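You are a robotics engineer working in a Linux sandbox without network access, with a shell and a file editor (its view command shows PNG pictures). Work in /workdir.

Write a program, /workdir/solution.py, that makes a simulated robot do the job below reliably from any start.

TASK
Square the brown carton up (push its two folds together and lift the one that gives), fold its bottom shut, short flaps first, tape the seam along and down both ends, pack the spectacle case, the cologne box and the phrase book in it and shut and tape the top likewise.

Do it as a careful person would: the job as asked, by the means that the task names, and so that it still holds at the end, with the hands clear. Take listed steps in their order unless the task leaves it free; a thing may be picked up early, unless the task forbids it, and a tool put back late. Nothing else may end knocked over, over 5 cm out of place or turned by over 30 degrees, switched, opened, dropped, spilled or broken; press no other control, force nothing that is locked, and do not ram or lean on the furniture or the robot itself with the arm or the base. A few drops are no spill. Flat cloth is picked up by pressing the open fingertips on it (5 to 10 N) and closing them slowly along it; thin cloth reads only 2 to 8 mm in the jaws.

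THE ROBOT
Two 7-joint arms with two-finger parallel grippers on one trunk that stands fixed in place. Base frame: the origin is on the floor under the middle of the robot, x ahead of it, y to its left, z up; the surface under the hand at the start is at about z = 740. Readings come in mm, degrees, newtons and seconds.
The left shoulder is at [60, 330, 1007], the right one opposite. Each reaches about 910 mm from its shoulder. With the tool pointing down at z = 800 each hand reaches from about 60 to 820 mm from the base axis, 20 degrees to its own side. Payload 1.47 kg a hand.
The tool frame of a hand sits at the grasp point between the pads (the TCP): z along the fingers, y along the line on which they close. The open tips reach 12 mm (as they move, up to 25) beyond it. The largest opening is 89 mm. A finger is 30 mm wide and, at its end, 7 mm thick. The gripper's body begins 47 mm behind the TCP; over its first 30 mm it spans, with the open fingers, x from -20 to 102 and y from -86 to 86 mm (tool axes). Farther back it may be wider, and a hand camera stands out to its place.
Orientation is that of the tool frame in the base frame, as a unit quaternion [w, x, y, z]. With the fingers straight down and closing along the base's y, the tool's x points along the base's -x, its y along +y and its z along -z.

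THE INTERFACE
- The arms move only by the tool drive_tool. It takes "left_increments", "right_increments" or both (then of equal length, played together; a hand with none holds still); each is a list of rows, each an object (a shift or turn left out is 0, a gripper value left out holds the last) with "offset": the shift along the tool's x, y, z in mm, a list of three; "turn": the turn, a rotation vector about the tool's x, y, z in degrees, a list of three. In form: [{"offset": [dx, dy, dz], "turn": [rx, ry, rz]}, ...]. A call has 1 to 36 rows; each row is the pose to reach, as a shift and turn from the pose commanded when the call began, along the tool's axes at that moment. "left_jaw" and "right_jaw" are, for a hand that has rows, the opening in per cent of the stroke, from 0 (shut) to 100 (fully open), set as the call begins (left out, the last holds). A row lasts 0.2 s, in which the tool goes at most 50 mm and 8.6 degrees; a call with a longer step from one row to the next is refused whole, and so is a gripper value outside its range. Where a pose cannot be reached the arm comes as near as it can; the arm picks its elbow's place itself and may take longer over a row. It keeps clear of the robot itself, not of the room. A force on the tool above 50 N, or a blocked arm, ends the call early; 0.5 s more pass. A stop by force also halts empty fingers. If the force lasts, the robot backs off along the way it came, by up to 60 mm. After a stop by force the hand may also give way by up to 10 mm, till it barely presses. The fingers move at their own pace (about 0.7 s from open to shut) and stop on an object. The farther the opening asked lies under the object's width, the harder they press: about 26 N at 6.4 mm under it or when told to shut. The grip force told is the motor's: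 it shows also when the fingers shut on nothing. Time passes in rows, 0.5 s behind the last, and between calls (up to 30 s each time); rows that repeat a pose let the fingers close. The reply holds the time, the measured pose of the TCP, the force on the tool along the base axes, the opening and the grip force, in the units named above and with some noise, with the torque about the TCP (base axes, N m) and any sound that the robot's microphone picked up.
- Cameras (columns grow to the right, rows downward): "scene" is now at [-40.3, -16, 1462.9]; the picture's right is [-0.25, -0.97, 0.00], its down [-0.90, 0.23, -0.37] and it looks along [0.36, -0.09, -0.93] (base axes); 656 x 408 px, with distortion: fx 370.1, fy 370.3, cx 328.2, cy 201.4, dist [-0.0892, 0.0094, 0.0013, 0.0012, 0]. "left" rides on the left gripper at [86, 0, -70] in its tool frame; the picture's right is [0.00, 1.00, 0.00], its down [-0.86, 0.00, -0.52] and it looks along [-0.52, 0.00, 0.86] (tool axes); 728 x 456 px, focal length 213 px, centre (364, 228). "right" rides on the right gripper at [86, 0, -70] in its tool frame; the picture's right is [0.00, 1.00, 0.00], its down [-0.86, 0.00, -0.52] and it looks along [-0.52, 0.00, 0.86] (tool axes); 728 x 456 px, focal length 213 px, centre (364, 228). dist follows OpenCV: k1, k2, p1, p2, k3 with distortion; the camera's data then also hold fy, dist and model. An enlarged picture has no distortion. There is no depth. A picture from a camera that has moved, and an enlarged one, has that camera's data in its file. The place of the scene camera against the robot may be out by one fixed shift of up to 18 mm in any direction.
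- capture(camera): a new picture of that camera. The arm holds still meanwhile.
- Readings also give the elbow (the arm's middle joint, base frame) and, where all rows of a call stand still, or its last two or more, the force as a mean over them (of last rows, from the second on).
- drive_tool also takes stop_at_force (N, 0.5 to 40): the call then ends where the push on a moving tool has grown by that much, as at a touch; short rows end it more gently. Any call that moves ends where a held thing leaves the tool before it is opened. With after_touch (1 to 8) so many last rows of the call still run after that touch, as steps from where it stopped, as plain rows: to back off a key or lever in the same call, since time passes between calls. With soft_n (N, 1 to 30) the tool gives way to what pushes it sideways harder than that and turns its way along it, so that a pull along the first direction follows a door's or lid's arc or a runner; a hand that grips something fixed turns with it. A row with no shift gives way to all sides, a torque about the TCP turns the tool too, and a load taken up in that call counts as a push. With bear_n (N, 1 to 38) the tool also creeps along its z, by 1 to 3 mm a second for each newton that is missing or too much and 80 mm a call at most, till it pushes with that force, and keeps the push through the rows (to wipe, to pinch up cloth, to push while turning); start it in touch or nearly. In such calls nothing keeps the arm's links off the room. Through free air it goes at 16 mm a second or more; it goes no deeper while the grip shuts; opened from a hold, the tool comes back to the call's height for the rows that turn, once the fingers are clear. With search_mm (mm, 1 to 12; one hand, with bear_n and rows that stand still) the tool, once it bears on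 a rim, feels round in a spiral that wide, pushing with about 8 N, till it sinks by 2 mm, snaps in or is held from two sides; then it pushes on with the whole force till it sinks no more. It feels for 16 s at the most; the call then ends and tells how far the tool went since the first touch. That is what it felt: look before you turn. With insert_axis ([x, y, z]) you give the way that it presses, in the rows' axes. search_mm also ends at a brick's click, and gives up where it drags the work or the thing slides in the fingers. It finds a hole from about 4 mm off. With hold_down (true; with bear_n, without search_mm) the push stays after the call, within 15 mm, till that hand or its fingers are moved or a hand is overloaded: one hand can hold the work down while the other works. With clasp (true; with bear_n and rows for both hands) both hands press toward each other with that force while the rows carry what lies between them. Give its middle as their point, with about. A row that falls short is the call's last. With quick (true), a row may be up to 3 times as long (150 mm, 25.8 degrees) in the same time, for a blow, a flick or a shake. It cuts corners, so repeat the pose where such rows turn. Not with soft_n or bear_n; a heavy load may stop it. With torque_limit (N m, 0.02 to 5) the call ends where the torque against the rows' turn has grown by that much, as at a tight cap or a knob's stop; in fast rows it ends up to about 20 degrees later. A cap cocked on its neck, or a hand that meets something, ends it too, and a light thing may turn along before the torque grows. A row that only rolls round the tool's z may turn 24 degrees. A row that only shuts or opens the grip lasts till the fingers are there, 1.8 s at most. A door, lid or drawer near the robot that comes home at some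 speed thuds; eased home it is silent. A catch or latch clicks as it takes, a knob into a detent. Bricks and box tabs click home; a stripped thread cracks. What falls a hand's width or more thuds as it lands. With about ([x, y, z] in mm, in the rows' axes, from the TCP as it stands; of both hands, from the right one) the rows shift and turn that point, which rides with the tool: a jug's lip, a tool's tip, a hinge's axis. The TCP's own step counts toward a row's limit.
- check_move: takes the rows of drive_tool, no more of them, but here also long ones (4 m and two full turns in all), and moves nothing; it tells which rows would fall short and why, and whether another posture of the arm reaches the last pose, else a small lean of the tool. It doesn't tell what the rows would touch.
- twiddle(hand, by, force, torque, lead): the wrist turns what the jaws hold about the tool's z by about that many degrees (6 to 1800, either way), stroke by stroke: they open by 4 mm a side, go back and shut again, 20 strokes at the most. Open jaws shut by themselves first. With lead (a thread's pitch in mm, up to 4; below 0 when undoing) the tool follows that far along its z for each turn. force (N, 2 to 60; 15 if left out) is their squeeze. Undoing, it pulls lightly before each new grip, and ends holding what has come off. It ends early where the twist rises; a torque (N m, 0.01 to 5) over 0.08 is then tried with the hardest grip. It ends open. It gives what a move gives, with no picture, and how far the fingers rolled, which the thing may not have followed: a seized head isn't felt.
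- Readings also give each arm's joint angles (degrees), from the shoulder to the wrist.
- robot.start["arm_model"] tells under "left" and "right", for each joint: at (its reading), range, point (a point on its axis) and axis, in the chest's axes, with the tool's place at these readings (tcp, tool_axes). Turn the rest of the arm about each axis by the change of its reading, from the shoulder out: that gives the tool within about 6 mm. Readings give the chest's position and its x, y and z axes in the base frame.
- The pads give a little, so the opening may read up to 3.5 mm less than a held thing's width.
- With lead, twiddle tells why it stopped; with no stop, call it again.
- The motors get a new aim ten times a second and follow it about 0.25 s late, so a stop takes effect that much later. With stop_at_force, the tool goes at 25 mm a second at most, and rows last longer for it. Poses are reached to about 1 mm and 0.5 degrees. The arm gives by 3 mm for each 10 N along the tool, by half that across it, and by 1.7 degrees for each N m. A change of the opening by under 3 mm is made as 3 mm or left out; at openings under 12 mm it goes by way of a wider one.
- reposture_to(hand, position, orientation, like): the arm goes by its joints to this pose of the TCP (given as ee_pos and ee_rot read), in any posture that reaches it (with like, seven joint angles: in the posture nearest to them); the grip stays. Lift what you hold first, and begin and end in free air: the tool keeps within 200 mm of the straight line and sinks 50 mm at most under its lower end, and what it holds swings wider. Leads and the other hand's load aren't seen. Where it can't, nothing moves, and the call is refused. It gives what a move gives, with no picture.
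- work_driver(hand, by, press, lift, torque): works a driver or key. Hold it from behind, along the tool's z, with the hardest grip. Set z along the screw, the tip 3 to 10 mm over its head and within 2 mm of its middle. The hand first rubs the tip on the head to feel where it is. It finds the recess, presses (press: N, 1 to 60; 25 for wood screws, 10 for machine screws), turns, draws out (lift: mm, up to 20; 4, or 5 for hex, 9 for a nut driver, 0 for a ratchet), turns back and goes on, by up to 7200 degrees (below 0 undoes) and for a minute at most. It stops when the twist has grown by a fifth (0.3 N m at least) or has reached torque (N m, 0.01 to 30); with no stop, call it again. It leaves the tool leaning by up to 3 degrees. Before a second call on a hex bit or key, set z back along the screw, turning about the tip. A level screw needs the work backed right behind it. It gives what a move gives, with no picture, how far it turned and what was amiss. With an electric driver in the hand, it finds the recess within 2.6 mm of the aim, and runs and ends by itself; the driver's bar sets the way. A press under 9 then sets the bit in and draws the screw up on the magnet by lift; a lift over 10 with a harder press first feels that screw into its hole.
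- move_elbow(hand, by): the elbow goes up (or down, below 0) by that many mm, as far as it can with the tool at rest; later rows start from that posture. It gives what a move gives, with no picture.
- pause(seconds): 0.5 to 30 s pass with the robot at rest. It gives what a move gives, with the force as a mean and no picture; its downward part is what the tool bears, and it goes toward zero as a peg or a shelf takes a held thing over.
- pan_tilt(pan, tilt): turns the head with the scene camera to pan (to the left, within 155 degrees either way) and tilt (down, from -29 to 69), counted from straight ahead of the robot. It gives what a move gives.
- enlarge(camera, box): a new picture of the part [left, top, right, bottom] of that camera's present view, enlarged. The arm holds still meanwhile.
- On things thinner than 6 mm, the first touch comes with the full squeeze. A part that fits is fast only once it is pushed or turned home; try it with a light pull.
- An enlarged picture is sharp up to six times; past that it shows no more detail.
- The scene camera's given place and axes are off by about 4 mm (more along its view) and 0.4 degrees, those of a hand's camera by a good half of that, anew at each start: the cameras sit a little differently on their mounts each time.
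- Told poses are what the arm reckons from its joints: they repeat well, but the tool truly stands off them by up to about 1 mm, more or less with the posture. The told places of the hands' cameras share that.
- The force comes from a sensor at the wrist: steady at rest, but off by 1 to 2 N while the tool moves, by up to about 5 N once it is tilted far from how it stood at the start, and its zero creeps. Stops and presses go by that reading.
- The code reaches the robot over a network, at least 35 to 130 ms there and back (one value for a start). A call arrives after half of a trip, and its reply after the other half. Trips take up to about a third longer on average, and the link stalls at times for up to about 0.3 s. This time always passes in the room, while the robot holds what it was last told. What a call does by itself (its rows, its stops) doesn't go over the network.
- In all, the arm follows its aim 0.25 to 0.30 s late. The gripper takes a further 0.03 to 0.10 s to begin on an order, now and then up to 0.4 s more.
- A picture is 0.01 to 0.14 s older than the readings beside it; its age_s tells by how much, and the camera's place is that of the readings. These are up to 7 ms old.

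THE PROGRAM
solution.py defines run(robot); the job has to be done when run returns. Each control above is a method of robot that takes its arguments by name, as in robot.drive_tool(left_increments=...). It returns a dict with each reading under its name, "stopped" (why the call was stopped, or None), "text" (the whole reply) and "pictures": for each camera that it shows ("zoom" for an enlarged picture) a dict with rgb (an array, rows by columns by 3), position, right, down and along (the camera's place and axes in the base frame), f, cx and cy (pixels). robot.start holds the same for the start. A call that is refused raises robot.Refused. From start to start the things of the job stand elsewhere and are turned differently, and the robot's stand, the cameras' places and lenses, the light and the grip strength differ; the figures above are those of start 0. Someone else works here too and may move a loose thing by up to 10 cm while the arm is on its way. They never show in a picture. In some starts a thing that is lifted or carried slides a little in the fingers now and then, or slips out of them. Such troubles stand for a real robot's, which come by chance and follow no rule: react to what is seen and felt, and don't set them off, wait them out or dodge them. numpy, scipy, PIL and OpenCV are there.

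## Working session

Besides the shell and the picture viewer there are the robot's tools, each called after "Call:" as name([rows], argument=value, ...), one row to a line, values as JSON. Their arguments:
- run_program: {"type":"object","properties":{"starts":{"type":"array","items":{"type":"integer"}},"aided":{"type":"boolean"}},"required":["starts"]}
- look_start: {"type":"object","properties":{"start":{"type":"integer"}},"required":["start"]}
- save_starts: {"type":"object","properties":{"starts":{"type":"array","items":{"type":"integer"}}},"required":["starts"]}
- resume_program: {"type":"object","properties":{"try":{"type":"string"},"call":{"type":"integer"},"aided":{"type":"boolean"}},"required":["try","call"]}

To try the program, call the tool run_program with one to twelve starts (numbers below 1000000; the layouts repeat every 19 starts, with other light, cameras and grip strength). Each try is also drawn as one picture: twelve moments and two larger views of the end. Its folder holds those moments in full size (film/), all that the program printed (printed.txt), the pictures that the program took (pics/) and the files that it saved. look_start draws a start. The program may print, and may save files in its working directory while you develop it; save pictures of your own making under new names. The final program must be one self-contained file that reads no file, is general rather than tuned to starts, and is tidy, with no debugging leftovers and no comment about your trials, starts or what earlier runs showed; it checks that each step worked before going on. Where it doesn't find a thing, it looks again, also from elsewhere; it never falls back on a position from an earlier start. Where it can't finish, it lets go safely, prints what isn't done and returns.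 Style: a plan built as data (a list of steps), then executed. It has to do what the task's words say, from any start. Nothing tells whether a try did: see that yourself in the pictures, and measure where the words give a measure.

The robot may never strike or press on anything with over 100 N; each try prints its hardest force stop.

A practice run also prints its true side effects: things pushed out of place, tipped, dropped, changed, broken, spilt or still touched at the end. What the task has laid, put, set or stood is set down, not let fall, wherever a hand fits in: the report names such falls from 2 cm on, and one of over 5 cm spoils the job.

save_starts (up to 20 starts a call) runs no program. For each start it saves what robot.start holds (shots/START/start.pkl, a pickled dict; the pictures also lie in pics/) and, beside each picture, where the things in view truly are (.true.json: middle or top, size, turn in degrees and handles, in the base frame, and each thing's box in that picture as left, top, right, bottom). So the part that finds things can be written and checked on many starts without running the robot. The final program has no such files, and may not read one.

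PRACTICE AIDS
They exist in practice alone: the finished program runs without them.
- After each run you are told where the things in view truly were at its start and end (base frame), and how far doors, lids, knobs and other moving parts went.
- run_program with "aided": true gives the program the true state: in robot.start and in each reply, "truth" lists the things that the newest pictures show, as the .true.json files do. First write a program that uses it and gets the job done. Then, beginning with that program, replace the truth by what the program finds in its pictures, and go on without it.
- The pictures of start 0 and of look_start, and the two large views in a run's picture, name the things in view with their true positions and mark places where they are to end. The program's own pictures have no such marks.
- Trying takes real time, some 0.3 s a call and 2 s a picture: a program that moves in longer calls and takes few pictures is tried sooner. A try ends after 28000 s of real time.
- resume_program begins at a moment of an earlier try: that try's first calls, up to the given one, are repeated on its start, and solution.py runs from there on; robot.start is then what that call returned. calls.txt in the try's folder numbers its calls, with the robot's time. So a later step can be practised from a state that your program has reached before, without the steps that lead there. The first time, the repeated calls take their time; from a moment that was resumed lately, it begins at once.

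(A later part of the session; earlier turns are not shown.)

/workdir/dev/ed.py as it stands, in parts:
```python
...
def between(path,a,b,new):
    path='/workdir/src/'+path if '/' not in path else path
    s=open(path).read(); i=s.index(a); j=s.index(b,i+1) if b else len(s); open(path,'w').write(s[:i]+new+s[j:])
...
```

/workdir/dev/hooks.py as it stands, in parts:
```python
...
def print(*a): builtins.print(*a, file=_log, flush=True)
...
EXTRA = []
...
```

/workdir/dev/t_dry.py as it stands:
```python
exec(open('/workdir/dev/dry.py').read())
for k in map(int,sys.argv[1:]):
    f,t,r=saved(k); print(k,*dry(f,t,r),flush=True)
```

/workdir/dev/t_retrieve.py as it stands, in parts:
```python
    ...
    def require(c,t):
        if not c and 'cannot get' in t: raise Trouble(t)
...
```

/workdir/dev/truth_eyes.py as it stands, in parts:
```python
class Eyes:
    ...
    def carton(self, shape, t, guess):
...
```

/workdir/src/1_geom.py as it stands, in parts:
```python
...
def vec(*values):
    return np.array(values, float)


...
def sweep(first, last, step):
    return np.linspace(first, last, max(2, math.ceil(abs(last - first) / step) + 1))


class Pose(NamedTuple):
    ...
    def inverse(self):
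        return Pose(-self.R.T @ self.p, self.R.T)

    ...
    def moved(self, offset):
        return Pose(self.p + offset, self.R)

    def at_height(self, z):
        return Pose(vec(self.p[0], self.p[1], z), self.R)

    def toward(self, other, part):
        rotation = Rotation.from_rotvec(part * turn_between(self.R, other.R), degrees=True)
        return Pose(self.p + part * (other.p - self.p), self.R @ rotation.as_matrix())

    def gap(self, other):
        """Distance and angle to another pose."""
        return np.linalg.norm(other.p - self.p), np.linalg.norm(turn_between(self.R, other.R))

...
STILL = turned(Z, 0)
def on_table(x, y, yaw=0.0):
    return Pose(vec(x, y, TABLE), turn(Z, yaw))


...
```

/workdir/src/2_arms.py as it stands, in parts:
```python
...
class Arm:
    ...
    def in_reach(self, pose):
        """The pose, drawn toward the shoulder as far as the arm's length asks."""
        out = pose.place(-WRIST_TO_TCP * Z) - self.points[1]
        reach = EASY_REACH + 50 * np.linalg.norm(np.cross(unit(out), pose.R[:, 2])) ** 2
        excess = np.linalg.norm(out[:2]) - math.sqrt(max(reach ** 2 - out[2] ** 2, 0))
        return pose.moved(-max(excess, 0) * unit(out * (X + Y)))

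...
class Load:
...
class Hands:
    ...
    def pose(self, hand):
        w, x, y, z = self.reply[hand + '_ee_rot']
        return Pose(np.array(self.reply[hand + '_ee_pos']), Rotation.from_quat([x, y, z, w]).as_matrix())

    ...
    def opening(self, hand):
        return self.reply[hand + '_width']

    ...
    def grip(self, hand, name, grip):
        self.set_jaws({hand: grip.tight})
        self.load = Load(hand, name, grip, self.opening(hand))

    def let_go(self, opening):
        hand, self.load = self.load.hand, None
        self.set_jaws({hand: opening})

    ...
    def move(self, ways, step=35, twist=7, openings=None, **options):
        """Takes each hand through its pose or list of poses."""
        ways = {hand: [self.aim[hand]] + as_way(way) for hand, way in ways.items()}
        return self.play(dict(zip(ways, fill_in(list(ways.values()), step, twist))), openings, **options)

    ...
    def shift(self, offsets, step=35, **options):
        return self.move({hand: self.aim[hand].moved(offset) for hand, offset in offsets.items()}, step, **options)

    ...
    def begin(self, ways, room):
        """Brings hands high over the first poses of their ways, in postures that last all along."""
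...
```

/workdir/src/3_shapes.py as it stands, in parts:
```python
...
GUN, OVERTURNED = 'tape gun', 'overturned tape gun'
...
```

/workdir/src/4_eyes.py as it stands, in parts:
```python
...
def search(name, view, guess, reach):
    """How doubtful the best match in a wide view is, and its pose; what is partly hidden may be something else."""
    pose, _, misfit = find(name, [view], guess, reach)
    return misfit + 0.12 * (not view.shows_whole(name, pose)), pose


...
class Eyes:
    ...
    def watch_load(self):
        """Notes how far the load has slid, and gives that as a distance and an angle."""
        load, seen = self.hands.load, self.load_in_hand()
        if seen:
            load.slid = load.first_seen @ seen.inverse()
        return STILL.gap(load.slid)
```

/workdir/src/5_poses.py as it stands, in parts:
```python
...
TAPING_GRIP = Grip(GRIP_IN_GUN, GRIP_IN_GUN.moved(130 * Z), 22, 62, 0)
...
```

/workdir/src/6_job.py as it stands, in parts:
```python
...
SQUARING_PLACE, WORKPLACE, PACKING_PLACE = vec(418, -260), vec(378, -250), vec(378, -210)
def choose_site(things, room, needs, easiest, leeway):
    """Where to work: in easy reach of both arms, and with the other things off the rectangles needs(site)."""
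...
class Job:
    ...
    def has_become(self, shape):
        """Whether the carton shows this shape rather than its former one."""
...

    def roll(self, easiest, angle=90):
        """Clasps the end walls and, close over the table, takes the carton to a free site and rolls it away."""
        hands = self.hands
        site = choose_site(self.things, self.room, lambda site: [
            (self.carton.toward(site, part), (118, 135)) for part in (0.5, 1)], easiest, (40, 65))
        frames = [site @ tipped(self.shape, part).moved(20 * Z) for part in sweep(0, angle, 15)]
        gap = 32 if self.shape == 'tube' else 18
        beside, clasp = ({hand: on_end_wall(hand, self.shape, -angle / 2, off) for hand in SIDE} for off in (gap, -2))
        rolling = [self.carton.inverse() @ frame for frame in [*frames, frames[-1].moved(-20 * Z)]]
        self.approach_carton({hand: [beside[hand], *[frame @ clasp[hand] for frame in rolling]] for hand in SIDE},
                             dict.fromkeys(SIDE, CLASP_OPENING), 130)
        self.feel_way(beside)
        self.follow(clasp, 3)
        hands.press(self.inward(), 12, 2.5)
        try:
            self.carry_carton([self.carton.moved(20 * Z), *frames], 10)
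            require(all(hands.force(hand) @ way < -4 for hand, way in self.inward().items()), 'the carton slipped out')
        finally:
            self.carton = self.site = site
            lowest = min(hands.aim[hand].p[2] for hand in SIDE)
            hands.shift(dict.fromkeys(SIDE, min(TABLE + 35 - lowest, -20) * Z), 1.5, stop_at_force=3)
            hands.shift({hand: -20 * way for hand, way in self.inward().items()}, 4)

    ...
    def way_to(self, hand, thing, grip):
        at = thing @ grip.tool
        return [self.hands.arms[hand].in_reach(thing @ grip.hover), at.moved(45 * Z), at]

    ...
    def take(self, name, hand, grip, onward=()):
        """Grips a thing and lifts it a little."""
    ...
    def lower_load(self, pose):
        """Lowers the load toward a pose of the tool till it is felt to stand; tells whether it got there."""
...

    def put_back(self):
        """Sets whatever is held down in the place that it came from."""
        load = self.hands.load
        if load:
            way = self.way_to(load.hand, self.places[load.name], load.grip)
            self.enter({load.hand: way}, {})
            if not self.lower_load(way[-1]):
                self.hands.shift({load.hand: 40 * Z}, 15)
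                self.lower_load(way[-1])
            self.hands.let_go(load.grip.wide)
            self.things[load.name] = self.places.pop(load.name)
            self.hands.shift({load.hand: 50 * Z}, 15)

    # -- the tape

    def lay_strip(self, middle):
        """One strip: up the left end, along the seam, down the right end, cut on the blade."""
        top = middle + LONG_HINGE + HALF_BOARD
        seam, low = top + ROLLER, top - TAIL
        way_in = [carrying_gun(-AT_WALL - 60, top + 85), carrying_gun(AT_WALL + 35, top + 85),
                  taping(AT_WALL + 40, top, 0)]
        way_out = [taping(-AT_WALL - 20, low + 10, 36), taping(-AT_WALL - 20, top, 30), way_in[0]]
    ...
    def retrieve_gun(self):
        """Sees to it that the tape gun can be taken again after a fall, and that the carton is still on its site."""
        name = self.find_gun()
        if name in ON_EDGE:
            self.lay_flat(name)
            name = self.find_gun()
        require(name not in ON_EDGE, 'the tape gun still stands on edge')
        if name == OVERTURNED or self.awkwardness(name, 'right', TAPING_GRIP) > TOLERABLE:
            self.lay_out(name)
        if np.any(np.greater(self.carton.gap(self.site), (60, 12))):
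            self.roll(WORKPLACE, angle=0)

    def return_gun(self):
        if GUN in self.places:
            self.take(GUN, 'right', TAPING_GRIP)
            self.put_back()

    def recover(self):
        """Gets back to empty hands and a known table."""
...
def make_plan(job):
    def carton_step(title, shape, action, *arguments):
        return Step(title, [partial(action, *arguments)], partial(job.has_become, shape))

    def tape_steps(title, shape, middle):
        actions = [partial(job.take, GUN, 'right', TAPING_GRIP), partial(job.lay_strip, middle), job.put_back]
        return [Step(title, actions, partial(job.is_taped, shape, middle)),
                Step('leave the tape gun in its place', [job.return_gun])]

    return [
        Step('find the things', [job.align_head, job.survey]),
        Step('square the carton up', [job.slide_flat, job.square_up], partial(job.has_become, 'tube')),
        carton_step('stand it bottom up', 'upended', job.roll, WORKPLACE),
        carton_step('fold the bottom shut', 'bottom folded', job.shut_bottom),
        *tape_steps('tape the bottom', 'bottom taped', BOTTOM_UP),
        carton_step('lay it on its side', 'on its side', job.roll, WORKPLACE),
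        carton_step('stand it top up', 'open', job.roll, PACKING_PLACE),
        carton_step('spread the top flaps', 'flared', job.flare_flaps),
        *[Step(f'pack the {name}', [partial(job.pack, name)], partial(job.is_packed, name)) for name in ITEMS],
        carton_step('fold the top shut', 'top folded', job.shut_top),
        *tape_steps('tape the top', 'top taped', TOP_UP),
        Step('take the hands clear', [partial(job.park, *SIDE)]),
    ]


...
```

```bash
cd /workdir; python3 - <<'E'
import glob,re
R=[]
for d in sorted(glob.glob('/workdir/runs/0[6-9][0-9]_*')):
    try: log=open(d+'/log.txt').read()
    except: continue
    for part in log.split('== ')[1:]:
        if part.split()[0] in('2','6','7'):
            f=re.search(r' r q .*fault ([\d.]+)',part); p=re.search(r'see .*? \[lr\] at \[(.*?)\]',part)
            if f and p and float(f[1])>.72: R.append((float(f[1]),d[-8:],int(d.split('start')[1])%19,part.split()[0],p[1],'FAIL' if 'Could not' in part else ''))
for r in sorted(R)[::-1][:22]: print(*r)
E
sed -n '/^def on_end_wall/,/^def on_short_b/p' src/5_poses.py; grep -n "^def tipped" -A12 src/*.py; grep room runs/092_start191/log.txt
```

```text
1.39 start172 1 2  391.1 -126.1 
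1.06 start191 1 2  390.4 -118.1 FAIL
0.97 start153 1 2  388.4 -128.7 FAIL
0.96 start134 1 2  390.6 -127.4 
0.9 start189 18 7  358.9 -251.6 
0.83 start153 1 7  379.8 -222.  
0.83 start134 1 7  379.9 -222.2 
0.83 start115 1 7  377.5 -221.7 
0.81 start191 1 7  380.4 -210.1 
0.79 start140 7 6  370.8 -252.2 
0.78 start172 1 7  382.4 -211.1 
0.78 start113 18 7  368.5 -253.9 
0.76 start132 18 7  370.2 -250.4 
0.73 start146 13 7  382.5 -232.7 
def on_end_wall(hand, shape, roll, gap=0.0):
    """Fingertips on an end wall, rolled about the carton's long axis."""
    rolled = turn(Y, roll)
    point = middle_of(shape) + rolled @ vec(0, SIDE[hand] * (HALF_LENGTH + HALF_BOARD + gap), 20)
    return fingertips(point, rolled @ from_end(hand, 50), CLASP_OPENING, FINGER_HALF_WIDTH)


def on_flap(hinge, way, angle, radius, R, opening=0.0):
    """A fingertip behind a flap that is tilted by an angle toward a way."""
    c, s = cos_sin(angle)
    normal = s * Z - c * way
    thickness = FINGER_THICKNESS / 2 if opening else FINGER_THICKNESS
    stand_off = HALF_BOARD + FINGER_HALF_WIDTH * abs(normal @ R[:, 0]) + thickness * abs(normal @ R[:, 1])
    return fingertips(hinge + radius * (c * Z + s * way) + stand_off * normal, R, opening)


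def on_short_bottom_flap(hand, angle):
src/3_shapes.py:125:def tipped(shape, angle):
src/3_shapes.py-126-    """Pose of a carton that is rolled about its middle, and stands on its lowest edge."""
src/3_shapes.py-127-    return resting(turned(Y, angle) @ STILL.moved(-middle_of(shape)), outline(shape))
src/3_shapes.py-128-
src/3_shapes.py-129-
src/3_shapes.py-130-def rim(name):
src/3_shapes.py-131-    """Points all round a thing, a little above the table."""
src/3_shapes.py-132-    edges = [np.linspace(part, np.roll(part, shift, 0), 5) for part in outline(name) for shift in (2, 4)]
src/3_shapes.py-133-    return np.vstack([edge.reshape(-1, 3) for edge in edges]) * (X + Y) + 10 * Z
src/3_shapes.py-134-
src/3_shapes.py-135-
src/3_shapes.py-136-class Room(NamedTuple):
src/3_shapes.py-137-    """The table's edges, and the foot and left end of the leaflet behind the things; a shelf may stand at the left."""
   room [193.2 330.  655.2 125. ] [-22.5  12.2   0. ]
```

```bash
cd /workdir; dev/do <<'E'
between(J,"    def put_back(self):","    # -- the tape",'''    def let_down(self, pose):
        """Lowers a load that hangs from the fingers on an arc about its far end, and the tool to a pose."""
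        hands, load = self.hands, self.hands.load
        place, length = self.places[load.name], -(load.grip.tool @ load.slid).p[0]
        arc = [hands.arms[load.hand].in_reach(pose.moved(place.R @ vec(1 - c, 0, s) * max(length, 0)))
               for c, s in map(cos_sin, sweep(75, 0, 8))]
        hands.move({load.hand: [arc[0].at_height(hands.aim[load.hand].p[2]), arc[0].moved(60 * Z)]}, 25)
        hands.move({load.hand: arc}, 15, stop_at_force=15)
        self.things[load.name] = place @ STILL.moved((length + load.grip.tool.p[0]) * X)

    def put_back(self):
        """Sets whatever is held down in the place that it came from, or near it if it has slid far."""
        hands, load = self.hands, self.hands.load
        if not load:
            return
        way = self.way_to(load.hand, self.places[load.name], load.grip)
        hands.begin({load.hand: way}, self.room)
        if load.grip.firm and np.all(np.less(self.eyes.watch_load(), (30, 18))):
            hands.move({load.hand: way[0]}, 45)
            if not self.lower_load(way[-1]):
                hands.shift({load.hand: 40 * Z}, 15)
                self.lower_load(way[-1])
            self.things[load.name] = self.places.pop(load.name)
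        else:
            self.let_down(way[-1])
        hands.let_go(load.grip.wide)
        hands.shift({load.hand: 50 * Z}, 15)

''')
between(J,"    def roll(self, easiest, angle=90):","        frames = [site @ tipped",'''    def free_site(self, easiest):
        return choose_site(self.things, self.room, lambda site: [
            (self.carton.toward(site, part), (118, 135)) for part in (0.5, 1)], easiest, (40, 65))

    def roll(self, easiest):
        """Rolls the carton away by a quarter turn, on a site where both arms can."""
        site = self.free_site(easiest)
        if self.carton.gap(site)[0] > 90:
            self.clasp_to(site, 0)
        self.clasp_to(site, 90)

    def clasp_to(self, site, angle):
        """Clasps the end walls and, close over the table, takes the carton to a site and rolls it by an angle."""
        hands = self.hands
''')
sub(J,"self.roll(WORKPLACE, angle=0)","self.clasp_to(self.free_site(WORKPLACE), 0)")
sub(J,"""        if GUN in self.places:
            self.take(GUN, 'right', TAPING_GRIP)
            self.put_back()
""","""        if GUN in self.places:
            self.take(GUN, 'right', TAPING_GRIP)
            self.put_back()
            require(GUN not in self.places, 'the tape gun has slid too far')
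""")
E
grep -n "def clasp_to" -B12 -A8 src/6_job.py | head -30; sed -n 213,226p runs/092_start187/calls.txt | tr '\n' ';'; cat > /tmp/x_slid.py <<'E'
def exp(job):
    h=job.hands; job.places[GUN]=on_table(617.5,-582.2,-8.2); job.shape='bottom taped'
    if not getattr(job,'once',0):
        job.once=1; h.load=Load('right',GUN,TAPING_GRIP,h.opening('right'),TAPING_GRIP.tool.inverse())
        job.put_back(); print(job.things[GUN].p,job.places.keys())
        job.has_become('bottom taped')
    job.return_gun()
EXTRA.append(exp)
E
dev/build v from=92:4 s=187 to=4 extra=/tmp/x_slid.py
```

```text
211-
212-    def free_site(self, easiest):
213-        return choose_site(self.things, self.room, lambda site: [
214-            (self.carton.toward(site, part), (118, 135)) for part in (0.5, 1)], easiest, (40, 65))
215-
216-    def roll(self, easiest):
217-        """Rolls the carton away by a quarter turn, on a site where both arms can."""
218-        site = self.free_site(easiest)
219-        if self.carton.gap(site)[0] > 90:
220-            self.clasp_to(site, 0)
221-        self.clasp_to(site, 90)
222-
223:    def clasp_to(self, site, angle):
224-        """Clasps the end walls and, close over the table, takes the carton to a site and rolls it by an angle."""
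225-        hands = self.hands
226-        frames = [site @ tipped(self.shape, part).moved(20 * Z) for part in sweep(0, angle, 15)]
227-        gap = 32 if self.shape == 'tube' else 18
228-        beside, clasp = ({hand: on_end_wall(hand, self.shape, -angle / 2, off) for hand in SIDE} for off in (gap, -2))
229-        rolling = [self.carton.inverse() @ frame for frame in [*frames, frames[-1].moved(-20 * Z)]]
230-        self.approach_carton({hand: [beside[hand], *[frame @ clasp[hand] for frame in rolling]] for hand in SIDE},
231-                             dict.fromkeys(SIDE, CLASP_OPENING), 130)
213 402.8 s drive_tool;214 405.7 s drive_tool;215 409.1 s drive_tool;216 410.8 s drive_tool;217 413.6 s drive_tool;218 415.5 s reposture_to;219 415.7 s check_move;220 416.5 s drive_tool;221 419.1 s drive_tool;222 419.2 s capture;223 421.2 s drive_tool;224 426.4 s drive_tool;225 428.3 s drive_tool;226 447.2 s drive_tool;resume 092_start187 142
```

Call:
resume_program(try="092_start187", call=220, aided=true)

```text
start 187: the program ran to its end; ended at 508 s after 45 calls; force stops 0; side effects: none; picture: runs/093_start187/film.png
truly, at the start (base frame, mm): brown carton middle [481.0, -174.0, 742.0], turned -102.0 degrees; spectacle case middle [335.0, 131.0, 757.0], turned 141.0 degrees; brown carton inside top [440.0, -165.0, 813.0], turned -102.0 degrees; cologne box middle [535.0, 173.0, 758.0], turned 83.0 degrees; phrase book middle [505.0, 34.0, 753.0], turned 139.0 degrees; brown carton back wall middle [451.0, -311.0, 751.0], turned to 178.0 degrees (shut 90.0, open 0.0); brown carton back top flap middle [533.0, -329.0, 751.0], turned to 0.0 degrees (shut 90.0, open 0.0); brown carton back bottom flap middle [369.0, -293.0, 751.0],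 turned to 0.0 degrees (shut 90.0, open 0.0); brown carton front top flap middle [563.0, -192.0, 742.0], turned to 0.0 degrees (shut 90.0, open 0.0); red tape gun middle [483.0, -514.0, 769.0], turned -8.0 degrees; brown carton left wall middle [488.0, -140.0, 748.0], turned to 2.0 degrees (shut 90.0, open 0.0); brown carton left top flap middle [567.0, -157.0, 748.0], turned to 0.0 degrees (shut 90.0, open 0.0); brown carton front bottom flap middle [399.0, -157.0, 742.0], turned to 0.0 degrees (shut 90.0, open 0.0); brown carton left bottom flap middle [410.0, -123.0, 748.0], turned to 0.0 degrees (shut 90.0, open 0.0); carton leaflet middle [751.0, -118.0, 873.0], turned -83.0 degrees; front half of the grey paperback book middle [730.0, 370.0, 1064.0], turned to -0.0 degrees (shut 0.0, open 180.0)
truly, at the end (base frame, mm): brown carton middle [316.0, -243.0, 859.0], turned -89.0 degrees; spectacle case middle [335.0, 131.0, 757.0], turned 141.0 degrees; brown carton inside top [388.0, -242.0, 901.0], turned -89.0 degrees; cologne box middle [535.0, 173.0, 758.0], turned 83.0 degrees; phrase book middle [505.0, 34.0, 753.0], turned 139.0 degrees; red tape gun middle [483.0, -512.0, 769.0], turned -8.0 degrees; brown carton right wall middle [389.0, -353.0, 859.0], turned to 87.2 degrees (shut 90.0, open 0.0); brown carton right top flap middle [389.0, -353.0, 779.0], turned to -0.0 degrees (shut 90.0, open 0.0); brown carton right bottom flap middle [390.0, -317.0, 900.0], turned to 95.8 degrees (shut 90.0, open 0.0); brown carton back wall middle [460.0, -248.0, 859.0], turned to 92.8 degrees (shut 90.0, open 0.0); brown carton back top flap middle [459.0, -248.0, 775.0], turned to 1.6 degrees (shut 90.0, open 0.0); brown carton back bottom flap middle [424.0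, -249.0, 907.0], turned to 90.5 degrees (shut 90.0, open 0.0); brown carton front bottom flap middle [352.0, -243.0, 907.0], turned to 90.5 degrees (shut 90.0, open 0.0); brown carton front top flap middle [316.0, -243.0, 775.0], turned to -0.9 degrees (shut 90.0, open 0.0); brown carton left bottom flap middle [386.0, -174.0, 898.0], turned to 97.7 degrees (shut 90.0, open 0.0); brown carton left wall middle [387.0, -139.0, 859.0], turned to 87.2 degrees (shut 90.0, open 0.0)
truly, parts that move: brown carton back wall turns from 90 (shut) to 0 (open) degrees: 178 at the start, 52.8 to 178 on the way, 92.8 at the end; brown carton back top flap turns from 90 (shut) to 0 (open) degrees: 0 at the start, -0.1 to 2.3 on the way, 1.6 at the end; brown carton back bottom flap turns from 90 (shut) to 0 (open) degrees: 0 at the start, 0 to 90.5 on the way, 90.5 at the end; brown carton front top flap turns from 90 (shut) to 0 (open) degrees: 0 at the start, -1.5 to 0.8 on the way, -0.9 at the end; brown carton left wall turns from 90 (shut) to 0 (open) degrees: 2 at the start, 2 to 127.2 on the way, 87.2 at the end; brown carton left top flap turns from 90 (shut) to 0 (open) degrees: 0 at the start, 0 to 0 on the way, 0 at the end; brown carton front bottom flap turns from 90 (shut) to 0 (open) degrees: 0 at the start, 0 to 90.5 on the way, 90.5 at the end; brown carton left bottom flap turns from 90 (shut) to 0 (open) degrees: 0 at the start, 0 to 162.9 on the way, 97.7 at the end
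```

```bash
cd /workdir; cat runs/093_start187/log.txt | cut -c1-150 | head -14; grep -c . runs/093_start187/log.txt; grep "seated\|Could" runs/093_start187/log.txt
```

```text
== 98 extra call 142 t 416
   143 r q [ 28 -57 -36 128 -37  56  10] fault 0.60
   145 r [ 427.7 -520.6 1209.7] F [ 0.   0.1 -4.3] w 22.1
   inhand tape gun [10.5 -1.8 86.2] -42.1 misfit 0.03 true centre [  6.3 -17.1 145.4]
   147 r [ 635.8 -550.6 1106.1] F [-0.1  0.  -4.5] w 22.1
   148 r [ 426.4 -521.7  776.8] F [-4.7  0.   8.3] w 22.1
   149 r [ 425.2 -521.3  776.1] F [-0.3  0.  -0.3] w 61.7
   150 r [ 427.  -520.5  821.5] F [-0.1  0.  -0.4] w 61.7
[ 703.2 -594.6  740. ] dict_keys(['tape gun'])
   151 r [ 427.6 -520.6 1129.3] F [ 0.   0.1 -0.1] w 61.7
   152 l q [ 35 -16  -1 115  29  64 114] fault 0.13
   153 r q [-10 -13 -26 105  21 104  58] fault 0.31
   155 l [ 389.2  -48.2 1129.8] F [-0.9 -0.1 -0.4] w 88.8
   155 r [ 380.2 -461.1 1130.1] F [ 0.  -0.2 -0.3] w 61.7
45
seated at -0.527228169641603
```

```bash
cd /workdir; python3 dev/t_dry.py 1 18 2 4; dev/build quiet; awk 'length>120' src/*.py; cp -r src /tmp/src_bak_094
```

```text
1 [ 380. -200.] [1677.6  178.6] [0.16, 0.51, 0.04, 0.77, 0.0, 0.63, 0.82, 0.12, 0.17, 0.11, 0.06, 0.75, 0.76, 0.0, 0.16] [0.1, 0.11, 0.06]
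18 [ 370. -210.] [1423.  222.] [0.16, 0.44, 0.04, 0.65, 0.0, 0.48, 0.78, 0.12, 0.1, 0.1, 0.14, 0.74, 0.65, 0.0, 0.16] [0.1, 0.03, 18.34, 0.14]
2 [ 380. -250.] [1488.5  207. ] [0.16, 0.42, 0.04, 0.64, 0.0, 0.42, 0.49, 0.12, 0.1, 0.09, 0.13, 0.32, 0.64, 0.0, 0.17] [0.09, 4.94, 0.02, 0.13]
4 [ 380. -260.] [1476.   178.6] [0.18, 0.38, 0.04, 0.65, 0.0, 0.39, 0.47, 0.13, 0.1, 0.09, 0.11, 0.31, 0.65, 0.0, 0.17] [0.07, 6.69, 0.02, 0.11]
```

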